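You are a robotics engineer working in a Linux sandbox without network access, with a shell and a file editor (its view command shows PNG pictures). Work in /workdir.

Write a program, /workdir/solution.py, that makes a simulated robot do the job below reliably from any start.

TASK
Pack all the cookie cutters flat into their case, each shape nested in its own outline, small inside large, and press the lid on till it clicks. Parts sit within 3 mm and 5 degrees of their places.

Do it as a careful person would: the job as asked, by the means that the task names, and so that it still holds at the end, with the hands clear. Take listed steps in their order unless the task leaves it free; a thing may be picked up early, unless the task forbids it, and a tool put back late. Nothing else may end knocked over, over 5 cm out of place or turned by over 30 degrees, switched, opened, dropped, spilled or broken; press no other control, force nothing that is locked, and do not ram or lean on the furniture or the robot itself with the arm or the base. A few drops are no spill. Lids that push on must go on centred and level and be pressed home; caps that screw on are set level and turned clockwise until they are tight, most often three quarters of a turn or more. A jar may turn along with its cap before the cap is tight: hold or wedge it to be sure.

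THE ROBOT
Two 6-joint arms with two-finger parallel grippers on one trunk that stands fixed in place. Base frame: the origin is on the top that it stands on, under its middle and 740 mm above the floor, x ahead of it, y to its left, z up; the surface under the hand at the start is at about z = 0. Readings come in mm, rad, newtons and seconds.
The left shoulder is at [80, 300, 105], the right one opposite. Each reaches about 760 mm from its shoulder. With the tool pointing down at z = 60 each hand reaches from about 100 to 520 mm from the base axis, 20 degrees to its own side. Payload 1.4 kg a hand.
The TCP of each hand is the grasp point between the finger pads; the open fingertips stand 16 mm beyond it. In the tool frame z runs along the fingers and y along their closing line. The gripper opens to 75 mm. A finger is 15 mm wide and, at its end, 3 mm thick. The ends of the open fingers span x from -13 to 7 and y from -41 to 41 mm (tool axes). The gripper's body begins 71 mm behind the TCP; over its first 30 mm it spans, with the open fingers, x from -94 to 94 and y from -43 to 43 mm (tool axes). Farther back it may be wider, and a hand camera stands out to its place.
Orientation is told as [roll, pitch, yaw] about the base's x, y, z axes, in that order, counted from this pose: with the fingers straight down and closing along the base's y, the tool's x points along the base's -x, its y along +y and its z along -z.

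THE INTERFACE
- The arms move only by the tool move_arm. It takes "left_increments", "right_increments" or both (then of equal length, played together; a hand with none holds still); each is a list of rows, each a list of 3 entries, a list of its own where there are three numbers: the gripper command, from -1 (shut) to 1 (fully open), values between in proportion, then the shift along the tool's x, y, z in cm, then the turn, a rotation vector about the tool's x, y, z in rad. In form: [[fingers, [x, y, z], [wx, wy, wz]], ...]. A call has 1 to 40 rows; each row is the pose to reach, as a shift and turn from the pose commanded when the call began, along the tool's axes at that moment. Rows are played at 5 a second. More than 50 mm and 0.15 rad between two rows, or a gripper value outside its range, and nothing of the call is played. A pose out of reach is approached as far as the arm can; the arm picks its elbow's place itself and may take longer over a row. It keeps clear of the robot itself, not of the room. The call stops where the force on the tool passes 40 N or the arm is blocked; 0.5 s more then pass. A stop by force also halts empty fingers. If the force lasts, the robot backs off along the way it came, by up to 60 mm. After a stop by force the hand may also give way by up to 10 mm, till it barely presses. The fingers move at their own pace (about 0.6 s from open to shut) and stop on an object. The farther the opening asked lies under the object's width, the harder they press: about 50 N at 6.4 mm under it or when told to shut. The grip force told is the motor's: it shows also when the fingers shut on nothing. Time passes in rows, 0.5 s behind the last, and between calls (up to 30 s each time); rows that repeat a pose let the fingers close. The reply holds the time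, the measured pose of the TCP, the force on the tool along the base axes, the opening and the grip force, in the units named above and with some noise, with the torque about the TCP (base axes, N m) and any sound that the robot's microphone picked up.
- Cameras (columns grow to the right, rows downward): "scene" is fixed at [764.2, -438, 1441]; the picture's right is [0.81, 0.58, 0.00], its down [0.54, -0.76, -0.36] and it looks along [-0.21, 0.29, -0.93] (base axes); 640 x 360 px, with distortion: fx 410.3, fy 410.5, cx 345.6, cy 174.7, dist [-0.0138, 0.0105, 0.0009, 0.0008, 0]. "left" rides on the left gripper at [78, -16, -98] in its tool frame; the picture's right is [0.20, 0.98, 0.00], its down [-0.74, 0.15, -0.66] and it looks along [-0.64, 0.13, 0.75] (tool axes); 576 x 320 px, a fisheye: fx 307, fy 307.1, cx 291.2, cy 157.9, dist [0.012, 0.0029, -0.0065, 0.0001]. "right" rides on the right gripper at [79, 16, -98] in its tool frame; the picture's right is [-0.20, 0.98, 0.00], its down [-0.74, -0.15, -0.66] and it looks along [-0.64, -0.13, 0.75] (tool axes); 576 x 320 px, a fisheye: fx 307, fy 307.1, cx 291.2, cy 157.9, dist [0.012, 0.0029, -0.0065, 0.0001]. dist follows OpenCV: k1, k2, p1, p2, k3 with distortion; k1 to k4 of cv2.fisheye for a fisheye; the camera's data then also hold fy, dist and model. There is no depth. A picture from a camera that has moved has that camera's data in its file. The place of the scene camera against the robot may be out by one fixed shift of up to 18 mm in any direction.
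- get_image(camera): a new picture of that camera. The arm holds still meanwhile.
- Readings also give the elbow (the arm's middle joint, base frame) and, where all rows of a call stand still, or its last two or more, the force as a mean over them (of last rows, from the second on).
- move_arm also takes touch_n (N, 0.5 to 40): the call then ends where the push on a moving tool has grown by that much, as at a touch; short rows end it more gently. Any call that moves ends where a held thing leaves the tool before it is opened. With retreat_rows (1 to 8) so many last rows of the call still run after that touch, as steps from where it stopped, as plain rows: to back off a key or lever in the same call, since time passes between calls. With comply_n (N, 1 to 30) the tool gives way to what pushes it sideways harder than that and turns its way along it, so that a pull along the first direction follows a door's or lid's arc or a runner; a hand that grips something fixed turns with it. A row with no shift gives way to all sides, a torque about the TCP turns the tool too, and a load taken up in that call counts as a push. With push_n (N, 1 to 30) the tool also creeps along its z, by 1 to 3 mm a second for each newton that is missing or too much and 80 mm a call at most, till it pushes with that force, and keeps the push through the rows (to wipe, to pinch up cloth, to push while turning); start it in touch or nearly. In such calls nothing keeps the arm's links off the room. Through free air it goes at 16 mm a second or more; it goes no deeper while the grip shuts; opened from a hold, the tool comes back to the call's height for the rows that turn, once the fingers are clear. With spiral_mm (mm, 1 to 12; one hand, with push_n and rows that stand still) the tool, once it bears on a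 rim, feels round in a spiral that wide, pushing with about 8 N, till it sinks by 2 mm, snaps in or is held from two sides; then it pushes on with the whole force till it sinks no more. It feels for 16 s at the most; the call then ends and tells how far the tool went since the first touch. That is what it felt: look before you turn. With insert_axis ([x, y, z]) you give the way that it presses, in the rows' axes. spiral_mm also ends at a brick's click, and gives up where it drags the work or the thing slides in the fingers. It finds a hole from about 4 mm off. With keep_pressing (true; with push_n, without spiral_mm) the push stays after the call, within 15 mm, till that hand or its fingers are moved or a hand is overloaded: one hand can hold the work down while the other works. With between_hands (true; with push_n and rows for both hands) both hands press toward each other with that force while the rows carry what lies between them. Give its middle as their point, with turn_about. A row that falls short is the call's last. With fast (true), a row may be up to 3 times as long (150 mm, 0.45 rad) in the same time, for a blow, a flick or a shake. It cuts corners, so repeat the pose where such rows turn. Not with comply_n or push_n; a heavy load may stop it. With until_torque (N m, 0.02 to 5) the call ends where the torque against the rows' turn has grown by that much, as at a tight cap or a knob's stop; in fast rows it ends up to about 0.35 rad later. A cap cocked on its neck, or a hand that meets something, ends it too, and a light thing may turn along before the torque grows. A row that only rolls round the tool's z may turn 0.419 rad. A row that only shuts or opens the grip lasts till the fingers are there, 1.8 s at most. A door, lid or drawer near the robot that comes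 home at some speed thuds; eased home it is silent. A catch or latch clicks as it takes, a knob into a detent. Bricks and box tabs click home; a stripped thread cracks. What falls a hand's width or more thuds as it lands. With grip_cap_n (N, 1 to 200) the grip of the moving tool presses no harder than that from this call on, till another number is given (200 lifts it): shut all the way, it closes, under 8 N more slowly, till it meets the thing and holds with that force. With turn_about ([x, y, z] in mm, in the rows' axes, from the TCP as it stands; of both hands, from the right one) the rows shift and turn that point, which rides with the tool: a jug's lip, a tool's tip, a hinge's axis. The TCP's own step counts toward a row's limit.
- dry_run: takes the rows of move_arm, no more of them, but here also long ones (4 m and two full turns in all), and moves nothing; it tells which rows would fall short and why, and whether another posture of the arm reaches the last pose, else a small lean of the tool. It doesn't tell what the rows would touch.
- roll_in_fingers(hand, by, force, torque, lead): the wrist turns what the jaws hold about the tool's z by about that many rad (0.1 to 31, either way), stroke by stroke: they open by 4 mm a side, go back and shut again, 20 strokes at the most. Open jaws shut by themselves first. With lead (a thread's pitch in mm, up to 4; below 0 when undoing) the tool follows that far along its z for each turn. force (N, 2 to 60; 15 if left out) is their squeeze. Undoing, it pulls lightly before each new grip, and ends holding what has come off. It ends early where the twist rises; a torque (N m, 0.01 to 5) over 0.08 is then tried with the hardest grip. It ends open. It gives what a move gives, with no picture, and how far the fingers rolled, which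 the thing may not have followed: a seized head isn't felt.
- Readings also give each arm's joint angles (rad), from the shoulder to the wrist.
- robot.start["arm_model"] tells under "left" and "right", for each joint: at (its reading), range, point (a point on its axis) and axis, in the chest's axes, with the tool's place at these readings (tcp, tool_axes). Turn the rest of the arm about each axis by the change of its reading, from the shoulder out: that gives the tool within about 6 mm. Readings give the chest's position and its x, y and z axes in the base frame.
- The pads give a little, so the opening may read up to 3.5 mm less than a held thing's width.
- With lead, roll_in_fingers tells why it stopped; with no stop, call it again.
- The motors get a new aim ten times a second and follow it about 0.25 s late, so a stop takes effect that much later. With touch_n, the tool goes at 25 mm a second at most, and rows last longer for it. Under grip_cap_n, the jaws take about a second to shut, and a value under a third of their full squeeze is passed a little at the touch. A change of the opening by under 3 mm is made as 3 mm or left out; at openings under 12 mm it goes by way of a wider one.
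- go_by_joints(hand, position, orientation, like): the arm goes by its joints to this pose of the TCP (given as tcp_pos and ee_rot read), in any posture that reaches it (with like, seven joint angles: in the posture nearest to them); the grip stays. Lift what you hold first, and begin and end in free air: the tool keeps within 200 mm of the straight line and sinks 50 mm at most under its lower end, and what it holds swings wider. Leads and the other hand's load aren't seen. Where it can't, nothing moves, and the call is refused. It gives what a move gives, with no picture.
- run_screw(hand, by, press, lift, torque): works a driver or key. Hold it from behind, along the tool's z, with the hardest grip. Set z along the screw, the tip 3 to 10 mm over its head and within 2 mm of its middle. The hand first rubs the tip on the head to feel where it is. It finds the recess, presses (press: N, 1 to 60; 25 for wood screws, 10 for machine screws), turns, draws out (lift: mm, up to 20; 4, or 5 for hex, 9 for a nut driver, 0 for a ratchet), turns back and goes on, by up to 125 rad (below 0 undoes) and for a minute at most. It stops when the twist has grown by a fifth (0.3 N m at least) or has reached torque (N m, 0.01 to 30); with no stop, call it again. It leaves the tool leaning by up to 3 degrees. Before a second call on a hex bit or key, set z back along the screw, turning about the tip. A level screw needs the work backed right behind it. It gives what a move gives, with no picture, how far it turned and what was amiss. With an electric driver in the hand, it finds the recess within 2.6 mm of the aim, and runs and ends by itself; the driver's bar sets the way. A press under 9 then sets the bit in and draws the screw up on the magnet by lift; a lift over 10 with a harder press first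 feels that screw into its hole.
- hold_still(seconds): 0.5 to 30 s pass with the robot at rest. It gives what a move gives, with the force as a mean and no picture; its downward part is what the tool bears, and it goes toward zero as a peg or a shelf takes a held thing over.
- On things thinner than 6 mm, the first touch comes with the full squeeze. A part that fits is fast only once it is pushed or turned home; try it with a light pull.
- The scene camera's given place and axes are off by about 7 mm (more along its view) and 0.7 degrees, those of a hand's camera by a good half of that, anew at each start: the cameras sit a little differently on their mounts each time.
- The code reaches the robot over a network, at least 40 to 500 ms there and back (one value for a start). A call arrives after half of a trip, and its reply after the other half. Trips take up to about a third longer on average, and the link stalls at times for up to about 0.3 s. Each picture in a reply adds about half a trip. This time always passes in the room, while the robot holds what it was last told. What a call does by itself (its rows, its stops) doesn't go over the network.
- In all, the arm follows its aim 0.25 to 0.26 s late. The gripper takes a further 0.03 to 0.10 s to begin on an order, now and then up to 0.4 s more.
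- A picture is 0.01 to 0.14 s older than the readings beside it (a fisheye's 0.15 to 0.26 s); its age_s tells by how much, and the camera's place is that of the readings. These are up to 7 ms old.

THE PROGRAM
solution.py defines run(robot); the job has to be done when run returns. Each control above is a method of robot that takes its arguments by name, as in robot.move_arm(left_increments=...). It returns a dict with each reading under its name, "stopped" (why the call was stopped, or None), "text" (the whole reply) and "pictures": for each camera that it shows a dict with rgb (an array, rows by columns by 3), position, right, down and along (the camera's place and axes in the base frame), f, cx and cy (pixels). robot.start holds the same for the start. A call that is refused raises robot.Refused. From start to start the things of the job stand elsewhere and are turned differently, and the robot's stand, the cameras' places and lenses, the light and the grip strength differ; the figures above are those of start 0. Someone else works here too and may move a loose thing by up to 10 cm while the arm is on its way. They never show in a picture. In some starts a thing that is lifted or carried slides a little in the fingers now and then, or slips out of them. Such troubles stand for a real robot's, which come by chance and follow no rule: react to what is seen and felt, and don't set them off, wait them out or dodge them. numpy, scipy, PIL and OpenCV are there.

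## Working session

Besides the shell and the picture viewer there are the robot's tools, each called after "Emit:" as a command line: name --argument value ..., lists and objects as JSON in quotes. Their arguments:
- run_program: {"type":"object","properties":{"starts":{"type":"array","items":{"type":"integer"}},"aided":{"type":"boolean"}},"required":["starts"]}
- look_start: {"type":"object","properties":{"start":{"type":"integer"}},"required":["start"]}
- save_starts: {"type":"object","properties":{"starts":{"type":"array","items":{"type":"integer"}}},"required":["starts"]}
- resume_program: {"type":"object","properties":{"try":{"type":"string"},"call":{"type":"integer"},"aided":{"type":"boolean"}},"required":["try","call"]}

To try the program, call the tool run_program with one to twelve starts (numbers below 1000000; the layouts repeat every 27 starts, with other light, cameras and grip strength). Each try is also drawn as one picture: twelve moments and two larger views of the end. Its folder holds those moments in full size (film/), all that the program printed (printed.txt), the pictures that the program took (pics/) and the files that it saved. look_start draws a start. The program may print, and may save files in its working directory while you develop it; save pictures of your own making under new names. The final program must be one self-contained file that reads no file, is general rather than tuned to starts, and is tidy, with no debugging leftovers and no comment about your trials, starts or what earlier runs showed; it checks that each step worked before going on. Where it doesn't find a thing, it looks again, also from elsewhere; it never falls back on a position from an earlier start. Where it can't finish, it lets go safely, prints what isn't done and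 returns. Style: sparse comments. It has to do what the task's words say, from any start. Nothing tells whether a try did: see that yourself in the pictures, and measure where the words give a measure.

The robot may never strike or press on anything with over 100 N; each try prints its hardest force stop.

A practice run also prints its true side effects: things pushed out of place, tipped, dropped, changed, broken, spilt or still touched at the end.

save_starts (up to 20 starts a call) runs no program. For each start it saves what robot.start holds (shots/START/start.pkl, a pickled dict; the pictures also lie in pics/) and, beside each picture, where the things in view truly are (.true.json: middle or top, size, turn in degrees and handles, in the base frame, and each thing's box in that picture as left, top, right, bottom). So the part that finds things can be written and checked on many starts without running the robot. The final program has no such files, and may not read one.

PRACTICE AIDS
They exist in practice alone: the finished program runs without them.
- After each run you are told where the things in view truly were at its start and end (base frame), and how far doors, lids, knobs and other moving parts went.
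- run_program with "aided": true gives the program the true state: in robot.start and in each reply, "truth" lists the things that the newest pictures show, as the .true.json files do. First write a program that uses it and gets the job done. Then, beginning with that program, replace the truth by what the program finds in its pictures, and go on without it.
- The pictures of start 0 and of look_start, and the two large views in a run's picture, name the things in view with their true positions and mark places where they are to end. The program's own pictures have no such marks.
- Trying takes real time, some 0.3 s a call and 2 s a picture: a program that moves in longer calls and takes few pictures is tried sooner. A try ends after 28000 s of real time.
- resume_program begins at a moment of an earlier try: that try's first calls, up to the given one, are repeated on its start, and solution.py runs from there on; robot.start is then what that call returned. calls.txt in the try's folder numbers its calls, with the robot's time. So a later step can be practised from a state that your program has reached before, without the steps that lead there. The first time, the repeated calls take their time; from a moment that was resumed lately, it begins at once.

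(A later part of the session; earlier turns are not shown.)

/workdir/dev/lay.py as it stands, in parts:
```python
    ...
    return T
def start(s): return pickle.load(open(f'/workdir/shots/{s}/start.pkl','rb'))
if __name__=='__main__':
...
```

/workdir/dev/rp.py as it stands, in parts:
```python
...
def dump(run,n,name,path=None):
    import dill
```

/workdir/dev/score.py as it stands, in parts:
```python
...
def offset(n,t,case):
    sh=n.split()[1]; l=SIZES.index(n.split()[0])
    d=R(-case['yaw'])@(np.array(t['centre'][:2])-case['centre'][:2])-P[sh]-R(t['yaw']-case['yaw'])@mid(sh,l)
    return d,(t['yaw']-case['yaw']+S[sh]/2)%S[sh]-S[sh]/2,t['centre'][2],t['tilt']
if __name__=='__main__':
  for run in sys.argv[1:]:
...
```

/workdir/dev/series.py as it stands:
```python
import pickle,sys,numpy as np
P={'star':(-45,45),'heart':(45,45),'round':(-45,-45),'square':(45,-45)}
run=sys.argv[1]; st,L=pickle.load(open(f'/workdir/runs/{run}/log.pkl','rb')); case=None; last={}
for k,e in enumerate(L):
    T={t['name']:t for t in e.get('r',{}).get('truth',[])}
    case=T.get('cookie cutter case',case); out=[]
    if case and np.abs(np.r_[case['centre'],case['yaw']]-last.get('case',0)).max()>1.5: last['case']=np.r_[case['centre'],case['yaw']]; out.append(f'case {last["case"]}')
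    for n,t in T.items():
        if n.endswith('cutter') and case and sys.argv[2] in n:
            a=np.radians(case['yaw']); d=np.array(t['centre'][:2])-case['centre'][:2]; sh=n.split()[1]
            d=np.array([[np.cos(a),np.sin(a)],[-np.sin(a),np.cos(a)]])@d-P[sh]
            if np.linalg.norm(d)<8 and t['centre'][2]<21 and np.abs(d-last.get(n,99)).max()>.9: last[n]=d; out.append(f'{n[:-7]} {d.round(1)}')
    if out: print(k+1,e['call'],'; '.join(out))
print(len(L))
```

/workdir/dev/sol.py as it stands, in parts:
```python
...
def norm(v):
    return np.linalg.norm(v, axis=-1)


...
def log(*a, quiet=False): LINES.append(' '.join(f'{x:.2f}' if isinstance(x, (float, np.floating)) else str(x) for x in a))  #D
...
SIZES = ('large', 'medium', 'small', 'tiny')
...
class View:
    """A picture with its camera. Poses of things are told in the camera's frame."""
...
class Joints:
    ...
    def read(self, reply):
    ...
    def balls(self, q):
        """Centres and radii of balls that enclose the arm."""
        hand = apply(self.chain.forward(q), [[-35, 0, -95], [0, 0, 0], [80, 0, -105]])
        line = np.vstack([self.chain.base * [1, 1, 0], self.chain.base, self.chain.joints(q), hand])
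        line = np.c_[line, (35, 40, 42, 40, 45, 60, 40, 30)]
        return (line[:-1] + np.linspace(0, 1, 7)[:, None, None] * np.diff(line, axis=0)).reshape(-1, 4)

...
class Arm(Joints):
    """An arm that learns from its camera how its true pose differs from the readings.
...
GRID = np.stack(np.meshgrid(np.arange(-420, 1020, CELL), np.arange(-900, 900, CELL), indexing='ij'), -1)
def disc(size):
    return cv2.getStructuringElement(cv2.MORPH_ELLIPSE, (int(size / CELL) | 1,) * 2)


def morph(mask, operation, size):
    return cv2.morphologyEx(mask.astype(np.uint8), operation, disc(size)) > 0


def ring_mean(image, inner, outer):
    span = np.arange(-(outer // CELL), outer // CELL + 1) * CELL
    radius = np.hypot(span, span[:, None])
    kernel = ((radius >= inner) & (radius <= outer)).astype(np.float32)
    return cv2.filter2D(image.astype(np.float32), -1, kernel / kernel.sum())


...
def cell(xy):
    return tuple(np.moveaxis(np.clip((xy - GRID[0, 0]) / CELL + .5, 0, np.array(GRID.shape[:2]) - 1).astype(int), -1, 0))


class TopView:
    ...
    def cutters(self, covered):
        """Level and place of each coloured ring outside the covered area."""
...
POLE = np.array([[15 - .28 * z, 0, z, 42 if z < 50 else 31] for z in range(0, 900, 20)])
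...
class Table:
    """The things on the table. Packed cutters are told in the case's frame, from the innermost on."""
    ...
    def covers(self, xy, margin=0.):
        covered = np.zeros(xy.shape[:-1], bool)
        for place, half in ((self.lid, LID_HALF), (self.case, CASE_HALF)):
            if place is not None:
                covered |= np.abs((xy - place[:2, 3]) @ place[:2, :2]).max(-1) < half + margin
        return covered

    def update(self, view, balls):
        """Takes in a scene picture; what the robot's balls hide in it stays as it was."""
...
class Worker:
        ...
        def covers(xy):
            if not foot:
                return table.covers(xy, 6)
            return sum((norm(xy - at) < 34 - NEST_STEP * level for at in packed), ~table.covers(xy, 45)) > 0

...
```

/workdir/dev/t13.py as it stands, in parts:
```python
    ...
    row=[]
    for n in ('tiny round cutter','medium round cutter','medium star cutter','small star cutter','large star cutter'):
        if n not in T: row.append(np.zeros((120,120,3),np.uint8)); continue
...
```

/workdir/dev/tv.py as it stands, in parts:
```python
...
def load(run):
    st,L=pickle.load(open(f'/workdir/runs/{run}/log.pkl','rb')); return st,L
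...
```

```bash
cd /workdir && grep -v '^tip \|^nudge\|^follow\|^again\|^at grasp\|^steady\|^#.*right' runs/041_start69/log.txt | sed 's/  */ /g; s/^dry.*fall short: row [0-9, ]*/dry/' | cut -c1-160 | awk '/^pick lid/{n++} {if(n>0) print}' | uniq -c | head -50; python3 dev/series.py 041_start69 heart | head -30
```

```text
      1 pick lid [-138.7 -185.4 1.1] cost 0.20 q [2618.5 49.7 2070.5 909.8 -40.8 -5.6] tilt 0.00 60
      1 lid 1.00 136 [-1.7 0.1 1.1 21.6 6.2 3.3]
      1 lid 0.98 131 [ 0.4 -0.2 0.5 13.8 3.4 -1.5]
      1 take lid 32.40 31.20 [ 0.2 0.1 -0.7]
      1 held 0.96 131 [-0.4 -0.1 0.6 12.7 6.4 0.2]
      1 held 0.84 116 [ 0.1 0.4 0.1 11.1 -2.3 0.8]
      1 case 0.90 142 [ 6.8 4.5 -3.3 25.4 -34.4 -2.3]
      1 TROUBLE there is no clear way to the case
      1 held 0.84 116 [ 0. 0. -0. 0. -0. -0.1]
      1 #1532 scene
      1 survey 1 0 [-11.3 9.7]
      1 held 0.86 118 [ 0. -0. 0. -0.1 -0.2 -0.1]
      1 case 0.90 187 [ 0.8 0.4 -0.7 8.9 -6.5 5.9]
      1 TROUBLE there is no clear way to the case
      1 held 0.86 118 [-0. 0. -0. 0. -0. -0.]
      1 #1540 scene
      1 survey 1 0 [-11.3 9.7]
      1 held 0.85 117 [ 0. 0. 0. 0. -0.1 -0.1]
      1 case 0.89 183 [ 0.4 -0.2 -0.6 4.9 -2.2 1.6]
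      1 TROUBLE there is no clear way to the case
      1 held 0.85 117 [ 0. -0. 0. -0.2 0. 0. ]
      1 #1548 scene
      1 survey 1 0 [-11.3 9.7]
      1 aside [ 162.8 -665.8] 1 0.00 0.00
      1 held 0.95 131 [ 0. -0. -0.1 0.2 0.4 0.2]
      1 put down [-3.5 1.4 4.5 5.6 12.1 0.6]
      1 lid 0.99 163 [-2.2 0. 4.2 19. 16.2 2. ]
      1 pick lid [ 164.9 -668.7 0.2] cost 0.20 q [-1289. 630.9 1293.7 1116.2 -24.4 0.6] tilt 0.00 60
      1 lid 0.99 140 [ 1.2 1.4 0. 8.4 3.6 -0.7]
      1 lid 0.99 139 [ 0.4 1.1 -0. 6.4 2.7 0.5]
      1 take lid 32.40 31.20 [-1.3 -0.4 0.7]
      1 held 0.94 131 [ 1.3 -0.3 -0.4 5.2 -6.3 -31.9]
      1 case 0.79 176 [ 3.6 2. -1.5 11.1 -26. -7. ]
      1 TROUBLE there is no clear way to the case
      1 #1577 scene
      1 survey 1 0 0 [-11.3 9.7]
      1 case 0.76 169 [ 0.3 -1. -0.1 1. -9.5 0.9]
      1 TROUBLE there is no clear way to the case
      1 #1585 scene
      1 survey 1 0 0 [-11.3 9.7]
      1 case 0.77 172 [ 0.1 -0.3 -0. 1.4 -4.7 -0.8]
      1 held 0.86 120 [-0.2 0.2 -0.3 -1. 2.4 1.2]
      1 seat [ 0. -0.3 -0.7 -3.4 7.1 1.9]
      1 Traceback (most recent call last):
      1  File "solution.py", line 2375, in run
      1  try: dev_main(Spy(robot))
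      1  ~~~~~~~~^^^^^^^^^^^^
      1  File "solution.py", line 2382, in dev_main
      1  def dev_main(robot): real_run(robot)
      1  ~~~~~~~~^^^^^^^
1 go_by_joints case [ 269. -297.   18.  135.]
333 move_arm small heart [-0.5  2.4]
523 move_arm small heart [ 3.1 -2.6]
526 move_arm small heart [-3.3 -4.7]
527 move_arm small heart [-1.2 -1.2]
528 move_arm small heart [-3.3 -4.7]
529 move_arm small heart [-1.2 -1.2]
531 move_arm small heart [ 1.7 -2.6]
532 move_arm small heart [ 0.3 -2.6]
534 move_arm small heart [ 0.3 -1.2]
535 move_arm medium heart [1. 1.]
725 move_arm medium heart [-1.9 -1.9]; small heart [-1.9 -0.5]
735 move_arm small heart [-0.5 -0.5]
738 move_arm small heart [-4.7 -0.5]
739 move_arm medium heart [-3.3 -0.5]
757 move_arm medium heart [-4.7 -0.5]
770 move_arm medium heart [-3.3 -0.5]
774 move_arm small heart [-6.8 -1.2]
880 move_arm small heart [-6.8 -2.6]
913 move_arm small heart [-0.5 -0.5]
916 move_arm small heart [ 2.4 -0.5]
917 move_arm small heart [ 0.3 -2.6]
918 move_arm small heart [-1.2 -2.6]
920 move_arm small heart [ 0.3 -1.2]
921 move_arm medium heart [0.3 0.3]
947 move_arm medium heart [1.7 1.7]; small heart [1.7 0.3]
951 move_arm medium heart [0.3 1.7]
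952 move_arm small heart [0.3 1.7]
963 move_arm medium heart [-1.2  0.3]
965 move_arm medium heart [-1.9 -1.9]; small heart [-1.2  0.3]
```

```bash
cd /workdir && python3 - <<'EOF'
import pickle,cv2,numpy as np
st,L=pickle.load(open('/workdir/runs/041_start69/log.pkl','rb'))
ims=[cv2.imdecode(L[n-1]['r']['pictures']['scene']['rgb'],1)[...,::-1] for n in (25,29,68,1532)]
cv2.imwrite('/tmp/a.png',np.vstack([np.hstack(ims[:2]),np.hstack(ims[2:])]))
EOF
grep -n "^spot 3.*round 0.[7-9]\|^spot 3.*round 1\|^survey.* 3" runs/041_start69/log.txt | head -3;  grep -n "^#.*scene" runs/041_start69/log.txt | sed -n 28,36p
```

```text
237:survey 0 0 0 0 1 1 1 1 2 2 2 2 1 3 [-9.7 11. ]
242:spot 3 [ 513. -393.] 0.00 round 1.00 94
214:#150 scene
221:#155 scene
228:#161 scene
236:#168 scene
292:#201 scene
350:#235 scene
406:#268 scene
480:#309 scene
529:#338 scene
```

View /tmp/a.png

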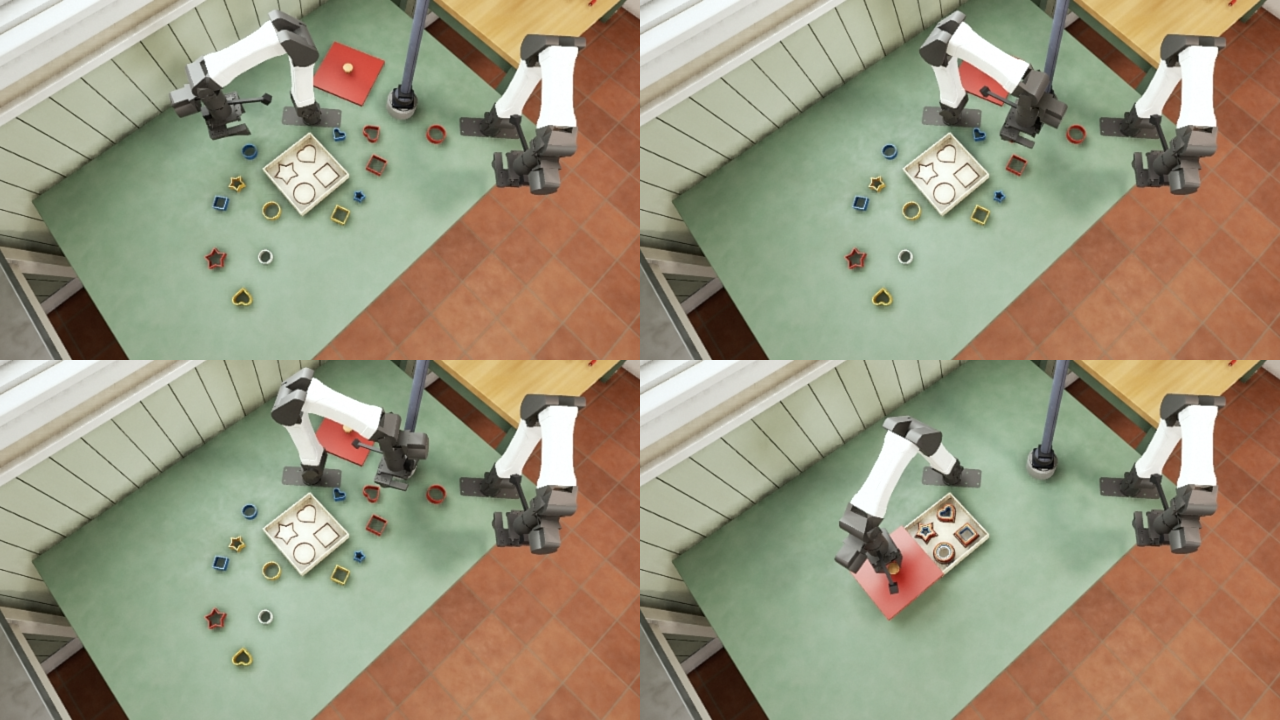

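```bash
cd /workdir/dev && cat > t91.py <<'EOF'
# collect early scene pictures with truth and robot state
import pickle,glob,cv2,numpy as np
from sol import *
out=[]
for f in sorted(glob.glob('/workdir/runs/0[2-4]*/log.pkl')):
    st,L=pickle.load(open(f,'rb')); s=int(f.split('start')[1].split('/')[0])
    if 'arm_model' not in st or 'truth' not in st or st.get('time_s',0)>1: continue
    last=st; k=0
    for n,e in enumerate(L[:60]):
        r=e.get('r',{})
        if 'left_joint angles' in r: last=r
        if e['call']=='get_image' and e['kw']['camera']=='scene':
            k+=1
            if k in (1,3): out.append(dict(run=f.split('/')[3],s=s,n=n+1,pic=r['pictures']['scene'],truth=r['truth'],st={a:b for a,b in st.items() if a not in('pictures','truth')},last={a:b for a,b in last.items() if a not in('pictures','truth')}))
seen={}
for o in out: seen[(o['s'],o['n']>8)]=o
pickle.dump(list(seen.values()),open('scenes.pkl','wb')); print(len(seen),sorted({o['s'] for o in seen.values()}))
EOF
python3 t91.py
cat > t92.py <<'EOF'
import pickle,cv2,numpy as np
from sol import *
class R: pass
def tops():
    S=pickle.load(open('scenes.pkl','rb'))
    import json,glob
    for s in range(27):
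        st=pickle.load(open(f'/workdir/shots/{s}/start.pkl','rb'))
        T=json.load(open(glob.glob(f'/workdir/shots/{s}/pics/*scene*.true.json')[0]))['things']
        S.append(dict(run=f'shot{s}',n=0,pic=st['pictures']['scene'],truth=T,st=st,last=st))
    for o in S:
        r=R(); r.start=dict(o['st'],**o['last']); arms=[Arm(r,'left'),Arm(r,'right')]; p=o['pic']
        if np.asarray(p['rgb']).ndim<3: p=dict(p,rgb=cv2.imdecode(p['rgb'],1))
        v=View(p); t=Table(arms); balls=np.vstack([POLE]+[a.balls(a.q) for a in arms]); t.update(v,balls)
        yield o,t
if __name__=='__main__':
  for o,t in tops():
    top=t.top; T={x['name']:x for x in o['truth']}
    if 'tiny round cutter' not in T: continue
    at=np.array(T['tiny round cutter']['centre'][:2]); cov=t.covers(GRID,12)|~t.in_reach
    sp=top.cutters(cov); ok=any(l==3 and norm(xy-at)<60 for l,xy in sp)
    false=[(l,xy.tolist()) for l,xy in sp if not any(n.startswith(SIZES[l]) and norm(xy-x['centre'][:2])<62 for n,x in T.items())]
    ink=top.inks['white']; sc=cv2.GaussianBlur(ring_mean(ink,0,24)-ring_mean(ink,30,42),(0,0),2); near=norm(GRID-at)<50
    i=np.unravel_index(np.argmax(np.where(near,sc,-9)),sc.shape)
    if not ok or false: print(o['run'],o['n'],ok,'score %.2f'%sc[i],'hid',top.hidden[i],'cov',cov[i],'around %.2f'%ring_mean(top.bare,40,52)[i],'ring %.2f'%(ring_mean(top.light,14,21)-ring_mean(top.light,0,8))[i],false)
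EOF
python3 t92.py
```

```text
80 [0, 3, 6, 26, 30, 33, 36, 37, 38, 40, 43, 44, 45, 46, 47, 48, 49, 50, 52, 54, 55, 56, 57, 58, 59, 60, 61, 62, 64, 65, 66, 68, 69, 71, 75, 76, 78, 80, 84, 103]
023_start26 5 True score 0.33 hid False cov False around 0.79 ring 1.39 [(0, [723.0, -795.0])]
023_start0 5 True score 0.18 hid False cov False around 1.00 ring 0.62 [(2, [303.0, 501.0])]
022_start0 37 True score 0.19 hid False cov False around 1.00 ring 0.65 [(2, [252.0, 495.0])]
024_start54 42 False score 0.37 hid False cov True around 0.34 ring 0.14 []
024_start55 43 False score 0.55 hid True cov True around 0.13 ring -0.05 []
038_start56 5 False score 0.15 hid False cov False around 0.52 ring 0.07 []
038_start57 49 False score 0.32 hid False cov True around 0.33 ring -0.03 []
024_start61 46 False score 0.38 hid False cov True around 0.23 ring -0.28 [(0, [219.0, -99.0]), (2, [276.0, -75.0]), (2, [588.0, -99.0])]
024_start66 32 False score 0.05 hid True cov False around 0.56 ring -0.29 []
024_start68 5 True score 0.23 hid False cov False around 0.88 ring 0.94 [(1, [690.0, -843.0])]
024_start68 34 True score 0.16 hid False cov False around 0.92 ring 0.66 [(1, [690.0, -843.0])]
041_start69 5 False score 0.09 hid False cov False around 1.00 ring 0.83 [(1, [-135.0, 306.0])]
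041_start69 25 False score 0.11 hid False cov False around 1.00 ring 0.84 []
038_start76 57 False score 0.39 hid True cov True around 0.30 ring 0.14 []
024_start78 49 False score 0.35 hid True cov True around 0.23 ring -0.16 [(2, [-60.0, -495.0])]
024_start80 5 True score 0.31 hid False cov False around 0.83 ring 1.43 [(1, [714.0, -810.0]), (1, [792.0, -720.0])]
024_start80 42 False score 0.19 hid True cov False around 0.61 ring -0.16 [(1, [714.0, -810.0]), (1, [792.0, -720.0])]
037_start33 5 True score 0.20 hid False cov False around 0.98 ring 0.93 [(0, [51.0, -210.0]), (0, [51.0, 393.0])]
037_start33 59 False score 0.07 hid False cov False around 0.97 ring 0.87 [(0, [48.0, 390.0])]
037_start44 57 True score 0.17 hid False cov False around 1.00 ring 0.73 [(2, [270.0, 549.0])]
037_start49 34 False score 0.15 hid True cov False around 0.31 ring -0.08 [(0, [-144.0, -303.0])]
027_start84 57 True score 0.31 hid False cov False around 1.00 ring 1.50 [(0, [60.0, -249.0])]
037_start103 5 True score 0.27 hid False cov False around 1.00 ring 1.16 [(0, [-231.0, -255.0]), (0, [291.0, -372.0])]
036_start103 59 False score 0.13 hid True cov False around 0.38 ring 0.03 [(0, [-234.0, -255.0])]
038_start71 5 False score 0.04 hid False cov False around 0.80 ring 0.86 []
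038_start71 27 False score 0.29 hid True cov False around 0.36 ring -0.04 []
038_start58 5 False score 0.24 hid True cov False around 0.18 ring -0.02 []
038_start58 27 False score 0.24 hid True cov False around 0.36 ring -0.00 []
041_start59 5 True score 0.26 hid False cov False around 0.98 ring 0.90 [(2, [-294.0, 51.0]), (2, [-87.0, 45.0])]
041_start59 25 True score 0.29 hid False cov False around 0.98 ring 0.94 [(1, [819.0, -657.0]), (2, [-171.0, 48.0]), (2, [-90.0, 45.0])]
038_start62 5 True score 0.25 hid False cov False around 0.92 ring 1.02 [(0, [63.0, 240.0])]
038_start62 50 False score 0.53 hid True cov True around 0.07 ring -0.02 [(0, [66.0, 243.0])]
038_start64 52 False score 0.27 hid False cov True around 0.25 ring 0.06 []
038_start65 33 False score 0.11 hid True cov False around 0.57 ring -0.33 []
041_start40 5 True score 0.19 hid False cov False around 1.00 ring 0.72 [(2, [192.0, 147.0])]
041_start40 25 True score 0.15 hid False cov False around 1.00 ring 0.87 [(2, [192.0, 147.0])]
041_start46 5 True score 0.25 hid False cov False around 1.00 ring 1.17 [(1, [738.0, -786.0])]
041_start46 25 True score 0.27 hid False cov False around 1.00 ring 1.20 [(1, [738.0, -786.0])]
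shot2 0 False score 0.23 hid True cov False around 0.26 ring -0.01 []
shot5 0 True score 0.28 hid False cov False around 0.92 ring 1.01 [(1, [216.0, 18.0])]
shot8 0 True score 0.32 hid False cov False around 0.90 ring 1.19 [(2, [522.0, -279.0])]
shot12 0 True score 0.28 hid False cov False around 1.00 ring 0.92 [(0, [51.0, 231.0])]
shot13 0 True score 0.23 hid False cov False around 1.00 ring 0.74 [(1, [735.0, -774.0]), (1, [813.0, -678.0])]
shot14 0 True score 0.24 hid False cov False around 1.00 ring 1.04 [(0, [720.0, -798.0])]
shot15 0 True score 0.21 hid False cov False around 1.00 ring 0.86 [(0, [225.0, -726.0])]
shot19 0 True score 0.26 hid False cov False around 1.00 ring 0.90 [(1, [720.0, -816.0]), (2, [717.0, -474.0])]
shot24 0 True score 0.41 hid False cov False around 1.00 ring 1.50 [(2, [-420.0, -222.0])]
shot26 0 True score 0.33 hid False cov False around 1.00 ring 1.38 [(0, [726.0, -795.0])]
```

```bash
cd /workdir/dev && cat > t93.py <<'EOF'
from t92 import *
tp=[];fp=[]
for o,t in tops():
    top=t.top; T={x['name']:x for x in o['truth']}
    if 'tiny round cutter' not in T or o['n']>30: continue
    at=np.array(T['tiny round cutter']['centre'][:2]); cov=t.covers(GRID,12)|~t.in_reach
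    found=[(l,xy) for l,xy in top.cutters(cov) if l<3]
    free=morph(top.top,cv2.MORPH_ERODE,50)&~cov&~top.hidden; around=ring_mean(top.bare,40,52)
    rim=ring_mean(top.light,14,21); sc=cv2.GaussianBlur(rim-ring_mean(top.light,0,8),(0,0),1)
    ink=ring_mean(top.inks['white'],0,24); col=ring_mean(top.inks['red']+top.inks['blue']+top.inks['yellow'],0,26)
    ok=free&(sc>.2)&(sc==cv2.dilate(sc,disc(80)))&(around>.4); hit=False
    for i in map(tuple,np.argwhere(ok)):
        xy=GRID[i]
        if any(norm(xy-b)<40 for _,b in found): continue
        row=(o['run'],round(sc[i],2),round(rim[i],2),round(around[i],2),round(ink[i],2),round(col[i],2),xy.tolist())
        (tp if norm(xy-at)<62 else fp).append(row); hit|=norm(xy-at)<62
    if not hit: print('miss',o['run'],o['n'],top.hidden[cell(at)])
A=np.array([r[1:6] for r in tp]); print(len(tp)); print(np.percentile(A,[0,3,10,50,100],axis=0).round(2).tolist())
print(len(fp))
for r in sorted(fp,key=lambda r:-r[1])[:14]: print(r[0],*map(float,r[1:6]),r[6])
EOF
python3 t93.py
```

```text
miss 038_start71 27 True
miss 038_start58 5 True
miss 038_start58 27 True
miss shot2 0 True
80
[[0.23, -0.22, 0.47, 0.0, 0.0], [0.63, -0.05, 0.79, 0.14, 0.0], [0.76, 0.02, 0.87, 0.23, 0.0], [0.9, 0.11, 1.0, 0.38, 0.0], [1.46, 0.29, 1.0, 0.58, 0.1]]
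534
038_start56 0.949999988079071 -0.5600000023841858 0.49000000953674316 0.019999999552965164 0.10999999940395355 [3.0, 69.0]
041_start59 0.9300000071525574 -0.6899999976158142 0.4300000071525574 0.0 0.20000000298023224 [-15.0, 66.0]
shot5 0.9200000166893005 -0.550000011920929 0.5400000214576721 0.05999999865889549 0.38999998569488525 [618.0, -447.0]
038_start56 0.9100000262260437 -0.5600000023841858 0.46000000834465027 0.009999999776482582 0.10000000149011612 [3.0, 69.0]
024_start61 0.7699999809265137 -0.4699999988079071 0.5699999928474426 0.0 0.019999999552965164 [333.0, 363.0]
024_start61 0.7400000095367432 -0.4399999976158142 0.6600000262260437 0.0 0.029999999329447746 [246.0, 489.0]
037_start33 0.7400000095367432 -0.44999998807907104 0.949999988079071 0.0 0.009999999776482582 [150.0, -333.0]
038_start64 0.7400000095367432 0.10999999940395355 0.41999998688697815 0.2800000011920929 0.07000000029802322 [96.0, -363.0]
041_start52 0.7400000095367432 -0.6100000143051147 0.5799999833106995 0.0 0.029999999329447746 [246.0, -441.0]
shot6 0.7400000095367432 -0.5099999904632568 0.4699999988079071 0.029999999329447746 0.1599999964237213 [-51.0, 36.0]
022_start6 0.7300000190734863 -0.5400000214576721 0.46000000834465027 0.019999999552965164 0.15000000596046448 [-51.0, 36.0]
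038_start58 0.7300000190734863 -0.5600000023841858 0.5299999713897705 0.019999999552965164 0.019999999552965164 [-45.0, -27.0]
038_start58 0.7200000286102295 -0.6399999856948853 0.5299999713897705 0.0 0.019999999552965164 [-45.0, -27.0]
041_start40 0.7200000286102295 -0.5799999833106995 0.8600000143051147 0.0 0.03999999910593033 [141.0, -318.0]
```

```bash
cd /workdir/dev && cat >> t93.py <<'EOF'
B=np.array([r[1:6] for r in fp])
for a,b,c in ((.4,-.15,.6),(.4,-.25,.6),(.35,-.2,.55),(.45,-.2,.6)):
    f=lambda M:(M[:,0]>a)&(M[:,1]>b)&(M[:,2]>c)
    print(a,b,c,f(A).sum(),f(B).sum(),[(r[0],r[6]) for r,k in zip(fp,f(B)) if k][:6])
EOF
python3 t93.py | tail -4
```

```text
0.4 -0.15 0.6 78 7 [('038_start58', [438.0, -360.0]), ('041_start45', [432.0, -114.0]), ('041_start52', [507.0, -111.0]), ('041_start52', [507.0, -111.0]), ('shot2', [519.0, -297.0]), ('shot4', [393.0, 303.0])]
0.4 -0.25 0.6 78 18 [('024_start66', [414.0, -468.0]), ('041_start69', [129.0, -522.0]), ('024_start78', [342.0, -414.0]), ('037_start33', [249.0, -276.0]), ('037_start38', [273.0, 306.0]), ('038_start71', [645.0, 303.0])]
0.35 -0.2 0.55 78 27 [('023_start3', [576.0, -174.0]), ('022_start6', [390.0, -135.0]), ('038_start57', [369.0, -471.0]), ('041_start60', [111.0, -393.0]), ('024_start68', [408.0, -423.0]), ('041_start69', [129.0, -522.0])]
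0.45 -0.2 0.6 78 7 [('041_start69', [129.0, -522.0]), ('037_start33', [249.0, -276.0]), ('038_start71', [645.0, 303.0]), ('041_start59', [183.0, -381.0]), ('041_start52', [507.0, -111.0]), ('041_start52', [507.0, -111.0])]
```

```bash
cd /workdir && grep -v '^tip \|^nudge\|^follow\|^again\|^at grasp\|^steady\|^case\|^held' runs/041_start69/log.txt | sed 's/  */ /g; s/^dry.*fall short: row [0-9, ]*/dry/; s/ right$//' | cut -c1-120 | awk '/^#/{c=$1; next} /^pick large heart/{n++} {if(n==1) print c, $0}' | head -75
```

```text
#700 pick large heart cutter [ 90. -90.6 0.6] cost 3.86 q [1233.6 -157.7 2346.2 862.9 -40. 1335.1] tilt 0.00 67.76
#706 take large heart cutter 51.76 51.10 [-0.4 -0.5 -0.4]
#714  nest 1 True 0.85 0.82 62 [ 0.8 -0.2 -0.4 -5.4 -0.6 13.4]
#714 line up 21.00 17.21 [ 2.5 0.5 11.6 13.7 -40.6 3. ] 7.07
#719  nest 1 False 0.80 0.76 47 [ 0.6 -0.1 -0.5 -3.8 2.2 13.8]
#719 line up 21.00 7.40 [ -0.2 0.1 1.7 19.5 -26.4 4.7] 1.31
#722  nest 1 False 0.73 0.72 36 [ 0.9 -0. -0.1 -1.1 -1.4 20.5]
#722 passed 22.00 [ 1.4 1.2 18.6 35.1 -51. 2.4]
#723 line up 4.00 14.56 [ 5.9 3.1 9.2 60.8 -103.3 13.5] 13.31
#729 line up 4.00 8.11 [ -0.2 0.3 2.4 46.6 -70.3 -7.4] 2.72
#732 line up 4.00 7.97 [ -0.2 0.2 2.2 45.7 -70.5 5. ] 2.65
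#734 line up 4.00 8.02 [ -0.2 0.2 2.3 47.2 -70.1 4.5] 2.68
#736 passed 5.00 [ 0.8 -0.5 7.7 38.7 -63.9 3.7]
#737 line up 4.00 3.80 [ 4.1 1.2 -0.3 58.3 -102.4 2.1] 8.52
#740 line up 4.00 6.10 [ 0.7 0.9 0.4 57.4 -80.8 7.9] 3.55
#744 line up 4.00 7.30 [ -0.5 0.2 1.5 53.9 -70.4 0.6] 2.80
#747 line up 4.00 7.62 [ 0.1 -0.5 1.8 45.2 -76.1 6.4] 2.82
#749 line up 4.00 7.61 [ 0. -0.2 1.8 47.3 -76.3 4.7] 2.73
#751 passed 5.00 [ -3.8 -2.5 10.6 31.4 -46.1 4.7]
#756 line up 4.00 6.27 [ 0.2 0.4 0.5 89.6 -80.2 9.3] 3.57
#761 line up 4.00 7.57 [ -0.4 -0. 1.8 85.4 -74.3 8.9] 3.44
#764 line up 4.00 7.60 [ -0.1 0.1 1.8 83.8 -74. 17.3] 3.41
#767 line up 4.00 7.57 [ -0.3 0.1 1.8 85.8 -74.2 11.3] 3.42
#768 line up 4.00 7.54 [ -0.3 0.1 1.8 84.9 -73.6 11.6] 3.40
#769 line up 4.00 7.58 [ -0.3 0.1 1.8 85.4 -74.6 11. ] 3.42
#771 passed 5.00 [ -3.5 -1.7 9.8 72.3 -48.5 10.4]
#771 LOW trouble [-3.5 -1.1 9.6 0.1 -0. 0. ]
#771 TROUBLE the large heart cutter does not go in
#775 survey 0 1 [-9.8 11. ]
#783  nest 1 True 0.00 0.00 0 [ 0.6 -0.1 0. 0. 0. 13.8]
#783 TROUBLE the medium heart cutter does not show in its pocket
#787 survey 0 1 [-9.8 11. ]
#791 aside [ 423. -412.] 1 0.00 0.00
#795 put down [ 0.4 0.3 -1.1 0.7 1.5 3.8]
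#802 CHECK medium heart cutter 0.20 0.11 [ 5.8 -4.1] [ 2.5 2.6 3.5 25.5 -15.7]
#802  inner [nan nan nan nan]
#806 CHECK medium heart cutter 0.19 0.11 [-1.7 9.3] [ 2.1 2.1 0.2 -12.8 -88.2]
#806  inner [nan nan nan nan]
#810 CHECK medium heart cutter 0.20 0.05 [ 8.9 -3.2] [ 2.8 -0.7 2.7 -22.1 83.1]
#810  inner [nan nan nan nan]
#814 CHECK medium heart cutter 0.12 0.15 [4.6 0.5] [ 4.6 0.4 2.8 29.7 95.8]
#814  inner [nan nan nan nan]
#814 TROUBLE the medium heart cutter does not show in its pocket
#815 survey 0 1 0he 1 [-9.8 11. ]
#819 spot 1 [ 182.9 -299.1] 0.00 None 0 0
#819 spot 1 [ 182.9 -299.1] 13.00 heart 0.85 105
#819 pick medium heart cutter [ 229.2 -312.4 7. ] cost -1.65 q [ -39.1 -103.7 2266.7 894.7 -36.2 169.9] tilt 0.00 14
#825 take medium heart cutter 3.09 3.50 [ 0.1 -0.3 -0.1]
#829 aside [ 410.1 -152.4] 0 0.00 0.00
#834 put down [ 0.5 0.1 0.4 1.2 -1.4 1.6]
#838 survey 0 1 0he 1 1he [-9.8 11. ]
#842 spot 1 [ 182.9 -299.1] 0.00 None 0 0
#842 spot 1 [ 182.9 -299.1] 13.00 None 0 0
#846 spot 1 [ 182.9 -299.1] 0.00 None 0 0
#846 spot 1 [ 182.9 -299.1] 13.00 None 0 0
#850 spot 1 [ 182.9 -299.1] 0.00 None 0 0
#850 spot 1 [ 182.9 -299.1] 13.00 None 0 0
#850 PHANTOM medium yellow cutter [ 182.9 -299.1]
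#851 survey 0 1 0he 1he [-9.8 11. ]
#851 pick medium heart cutter [ 410.5 -152.3 0. ] cost 2.71 q [ 304.1 561.8 1473.3 1020.3 -36.2 1082.4] tilt 0.00 60.76
#858 take medium heart cutter 44.76 44.10 [ 0.3 -0.1 0.4]
#866  nest 2 True 0.81 0.10 56 [-7.1 -3. -0.2 2.3 3. 4.8]
#866 line up 21.00 14.75 [ 10.6 3.3 9.7 46.3 -30.7 1.4] 20.67
#871  nest 2 False 0.65 0.54 37 [-7.6 -3.1 0. 3.6 -2.2 5.5]
#871 line up 21.00 6.31 [ -0. -0.8 0.7 17.8 -15. -1.7] 1.68
#873  nest 2 False 0.71 0.59 41 [-7.4 -3. -0.1 5.8 -3.3 6.8]
#873 line up 21.00 6.15 [ 0.2 -0.4 0.5 19. -15.5 -1.5] 1.08
#876  nest 2 False 0.92 0.87 56 [-7.1 -2.9 -0.3 2. 1.8 11. ]
#876 passed 22.00 [ 1.1 0.8 18.4 31.4 -24. -8. ]
#876 SHEPHERD small heart cutter [-7.1 -2.9]
#877 line up 6.00 12.33 [ -4.9 1.7 6.6 87.9 -46.1 1.9] 10.28
#883 line up 6.00 10.14 [-6.6 -1.4 4.2 76.5 2.8 -4.7] 12.60
#888 line up 6.00 9.16 [-4. -2.1 3.2 66.4 -3.3 -3.6] 8.52
#894 line up 6.00 9.16 [-2.6 -1.4 3.3 59.6 -3.3 -3. ] 5.80
#899 line up 6.00 9.08 [ -1.7 -1.1 3.3 91.1 -17.8 -10.1] 4.76
```

```bash
cd /workdir && cat > dev/series.py <<'EOF'
import pickle,sys,numpy as np
from score import offset
run=sys.argv[1]; st,L=pickle.load(open(f'/workdir/runs/{run}/log.pkl','rb')); case=None; last={}
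for k,e in enumerate(L):
    T={t['name']:t for t in e.get('r',{}).get('truth',[])}
    case=T.get('cookie cutter case',case); out=[]
    if case and np.abs(np.r_[case['centre'],case['yaw']]-last.get('case',0)).max()>.5: last['case']=np.r_[case['centre'],case['yaw']]; out.append(f'case {last["case"]}')
    if 'snap' in e.get('r',{}).get('text',''): out.append('SNAP')
    for n,t in T.items():
        if n.endswith('cutter') and case and sys.argv[2] in n:
            d=offset(n,t,case)[0]
            if np.linalg.norm(d)<9 and t['centre'][2]<21 and np.abs(d-last.get(n,99)).max()>.6: last[n]=d; out.append(f'{n[:-7]} {d.round(1)}')
    if out: print(k+1,e['call'],'; '.join(out))
print(len(L))
EOF
python3 dev/series.py 041_start50 star; grep -A1 "CHECK large star" runs/041_start50/log.txt | cut -c1-150;  python3 dev/series.py 041_start45 round | tail -12; grep -A1 "CHECK large round" runs/041_start45/log.txt | cut -c1-150; cat dev/jolt.py | head -20
```

```text
1 go_by_joints case [ 438. -198.   18.  -45.]
88 move_arm small star [-1.3  1.1]
299 move_arm small star [0.1 1.1]
303 move_arm small star [0.8 1.8]
306 move_arm small star [0.8 3.2]
307 move_arm small star [0.1 2.5]
311 move_arm small star [0.1 1.1]
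313 move_arm medium star [0.4 0.1]
495 move_arm medium star [1.1 2.2]
498 move_arm small star [0.8 1.8]
499 move_arm medium star [1.1 3.7]
508 move_arm medium star [0.4 3. ]
510 move_arm small star [1.5 2.5]
512 move_arm medium star [1.1 2.2]
516 move_arm medium star [0.4 3. ]
518 move_arm large star [0.4 1.4]
747 move_arm SNAP
754
CHECK large star cutter 0.57 0.67 [-0.3  1.3] [  0.8   0.   -2.1 -17.9 -28.5]
  inner [2.3 0.1 2.3 0.1 nan nan]
--
CHECK large star cutter 0.89 0.90 [-0.1  1.1] [ -0.3   0.9   0.2 -13.9   6.2]
  inner [2.1 0.1 2.2 0.2 1.2 0.1]
--
CHECK large star cutter 0.90 0.87 [0.  1.1] [-0.   1.   0.1 -9.7  3.5]
  inner [2.2 0.2 2.2 0.2 1.1 0.2]
457 move_arm small round [-1. -1.]
459 move_arm medium round [-1. -1.]
461 move_arm medium round [3.3 3.3]; small round [2.6 2.6]; tiny round [1.9 1.9]
462 move_arm medium round [0.5 0.5]; small round [1.9 1.9]
471 move_arm medium round [-0.3 -0.3]; small round [0.5 0.5]; tiny round [1.2 1.2]
477 move_arm medium round [2.6 2.6]; small round [1.9 1.9]
478 move_arm medium round [1.9 1.9]
481 move_arm medium round [1.2 1.2]
482 move_arm medium round [0.5 0.5]
483 move_arm large round [-0.3 -0.3]
660 move_arm SNAP
667
CHECK large round cutter 0.71 0.78 [-0.2 -0.4] [ 0.  -0.3 -1.8  2.4 -2.7]
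  inner [1.9 0.  nan nan 0.9 0.  0.5 0. ]
--
CHECK large round cutter 0.75 0.81 [-0.4 -0.5] [ -0.2  -0.3  -1.3 -19.8   5.8]
  inner [2.  0.  nan nan 0.8 0.  0.6 0. ]
import pickle,sys,numpy as np
np.set_printoptions(precision=0,suppress=True,linewidth=200)
P={'star':(-45,45),'heart':(45,45),'round':(-45,-45),'square':(45,-45)}
def offs(e):
    T={t['name']:t for t in e.get('r',{}).get('truth',[])}; c=T.get('cookie cutter case')
    if not c: return None,{}
    a=np.radians(c['yaw']); R=np.array([[np.cos(a),np.sin(a)],[-np.sin(a),np.cos(a)]])
    return np.r_[c['centre'][:2],c['yaw']],{n:(np.array(t['centre'][:2]),R@(np.array(t['centre'][:2])-c['centre'][:2])-P[n.split()[1]]) for n,t in T.items() if n.endswith('cutter')}
for run in sys.argv[1:]:
    st,L=pickle.load(open(f'/workdir/runs/{run}/log.pkl','rb'))
    k=[i for i,e in enumerate(L) if 'heard: snap' in e.get('r',{}).get('text','')]
    if not k: continue
    k=k[-1]; pics=[i for i in range(k) if L[i]['call']=='get_image'][-1]
    (c0,a),(c1,b),(c2,c)=offs(L[pics]),offs(L[k-1]),offs(L[k+1])
    if c0 is None: print(run,'no case'); continue
    f=lambda a,b:max([np.linalg.norm(b[n][1]-a[n][1]) for n in a if n in b]+[0])
    print(run,len(a),'seating: case',c1-c0,'cutters %.1f'%f(a,b),'| snap: case',c2-c1,'cutters %.1f'%f(b,c),[(n[:2]+n.split()[1][:2],c[n][0]-b[n][0]) for n in b if n in c and np.linalg.norm(c[n][1]-b[n][1])>1.9][:4])
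```

```bash
cd /workdir/dev && cat > t94.py <<'EOF'
import pickle,glob,re,numpy as np
from score import *
rows=[]; leans=[]
for d in sorted(glob.glob('/workdir/runs/041_*')+glob.glob('/workdir/runs/038_*')):
    st,L=pickle.load(open(d+'/log.pkl','rb')); lines=open(d+'/log.txt').read().split('\n'); n=0; last={}
    for a,b in zip(lines,lines[1:]):
        if a.startswith('#'): n=int(a[1:].split()[0])
        if a.startswith('CHECK large'):
            sh=a.split()[2]; v=np.array([float(x) for x in b.split('[')[1].strip(']').split()])[::2]
            T={t['name']:t for t in L[n-1]['r']['truth']}; c=T.get('cookie cutter case')
            if c: last[sh]=[(k,x,np.hypot(*offset(nm,T[nm],c)[0])) for k,x in enumerate(v[::-1]) for nm in [f'{SIZES[k]} {sh} cutter'] if nm in T]
    for sh,r in last.items(): rows+=[(sh,)+x for x in r]
A=np.array([r[1:] for r in rows]); print(len(A),'nan by level',[(int(np.isnan(A[A[:,0]==k,1]).sum()),int((A[:,0]==k).sum())) for k in range(4)])
for lo,hi in ((0,.8),(.8,1.3),(1.3,1.7),(1.7,2),(2,2.4),(2.4,9)):
    B=A[(A[:,1]>=lo)&(A[:,1]<hi)]; print(lo,hi,len(B),len(B) and (B[:,1].mean().round(2),B[:,2].mean().round(2),B[:,2].max().round(1)))
B=A[np.isnan(A[:,1])]; print('nan',np.sort(B[:,2]).round(1))
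EOF
python3 t94.py; python3 jolt.py $(cd ../runs; ls -d 041_*) | cut -c1-150
```

```text
285 nan by level [(0, 88), (0, 88), (6, 88), (0, 21)]
0 0.8 101 (np.float64(0.47), np.float64(0.73), np.float64(1.8))
0.8 1.3 100 (np.float64(1.02), np.float64(1.02), np.float64(2.0))
1.3 1.7 40 (np.float64(1.41), np.float64(1.45), np.float64(2.5))
1.7 2 17 (np.float64(1.73), np.float64(1.49), np.float64(2.2))
2 2.4 20 (np.float64(2.11), np.float64(1.96), np.float64(3.0))
2.4 9 1 (np.float64(2.6), np.float64(2.6), np.float64(2.6))
nan [0.4 0.6 0.6 1.1 1.2 2.6]
041_start36 13 seating: case [0. 0. 0.] cutters 1.0 | snap: case [0. 0. 0.] cutters 0.0 []
041_start40 12 seating: case [0. 0. 0.] cutters 0.0 | snap: case [0. 0. 0.] cutters 0.0 []
041_start43 13 seating: case [0. 0. 0.] cutters 0.0 | snap: case [0. 0. 0.] cutters 1.0 []
041_start45 8 seating: case [0. 0. 0.] cutters 0.0 | snap: case [0. 0. 0.] cutters 0.0 []
041_start46 8 seating: case [0. 0. 0.] cutters 0.0 | snap: case [0. 0. 0.] cutters 0.0 []
041_start47 13 seating: case [0. 0. 0.] cutters 0.0 | snap: case [0. 0. 0.] cutters 0.0 []
041_start50 7 seating: case [0. 0. 0.] cutters 0.0 | snap: case [0. 0. 0.] cutters 0.0 []
041_start52 11 seating: case [0. 0. 0.] cutters 0.0 | snap: case [0. 0. 0.] cutters 0.0 []
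041_start59 11 seating: case [0. 0. 0.] cutters 0.0 | snap: case [0. 0. 0.] cutters 0.0 []
041_start75 12 seating: case [0. 0. 0.] cutters 1.0 | snap: case [0. 0. 0.] cutters 0.0 []
```

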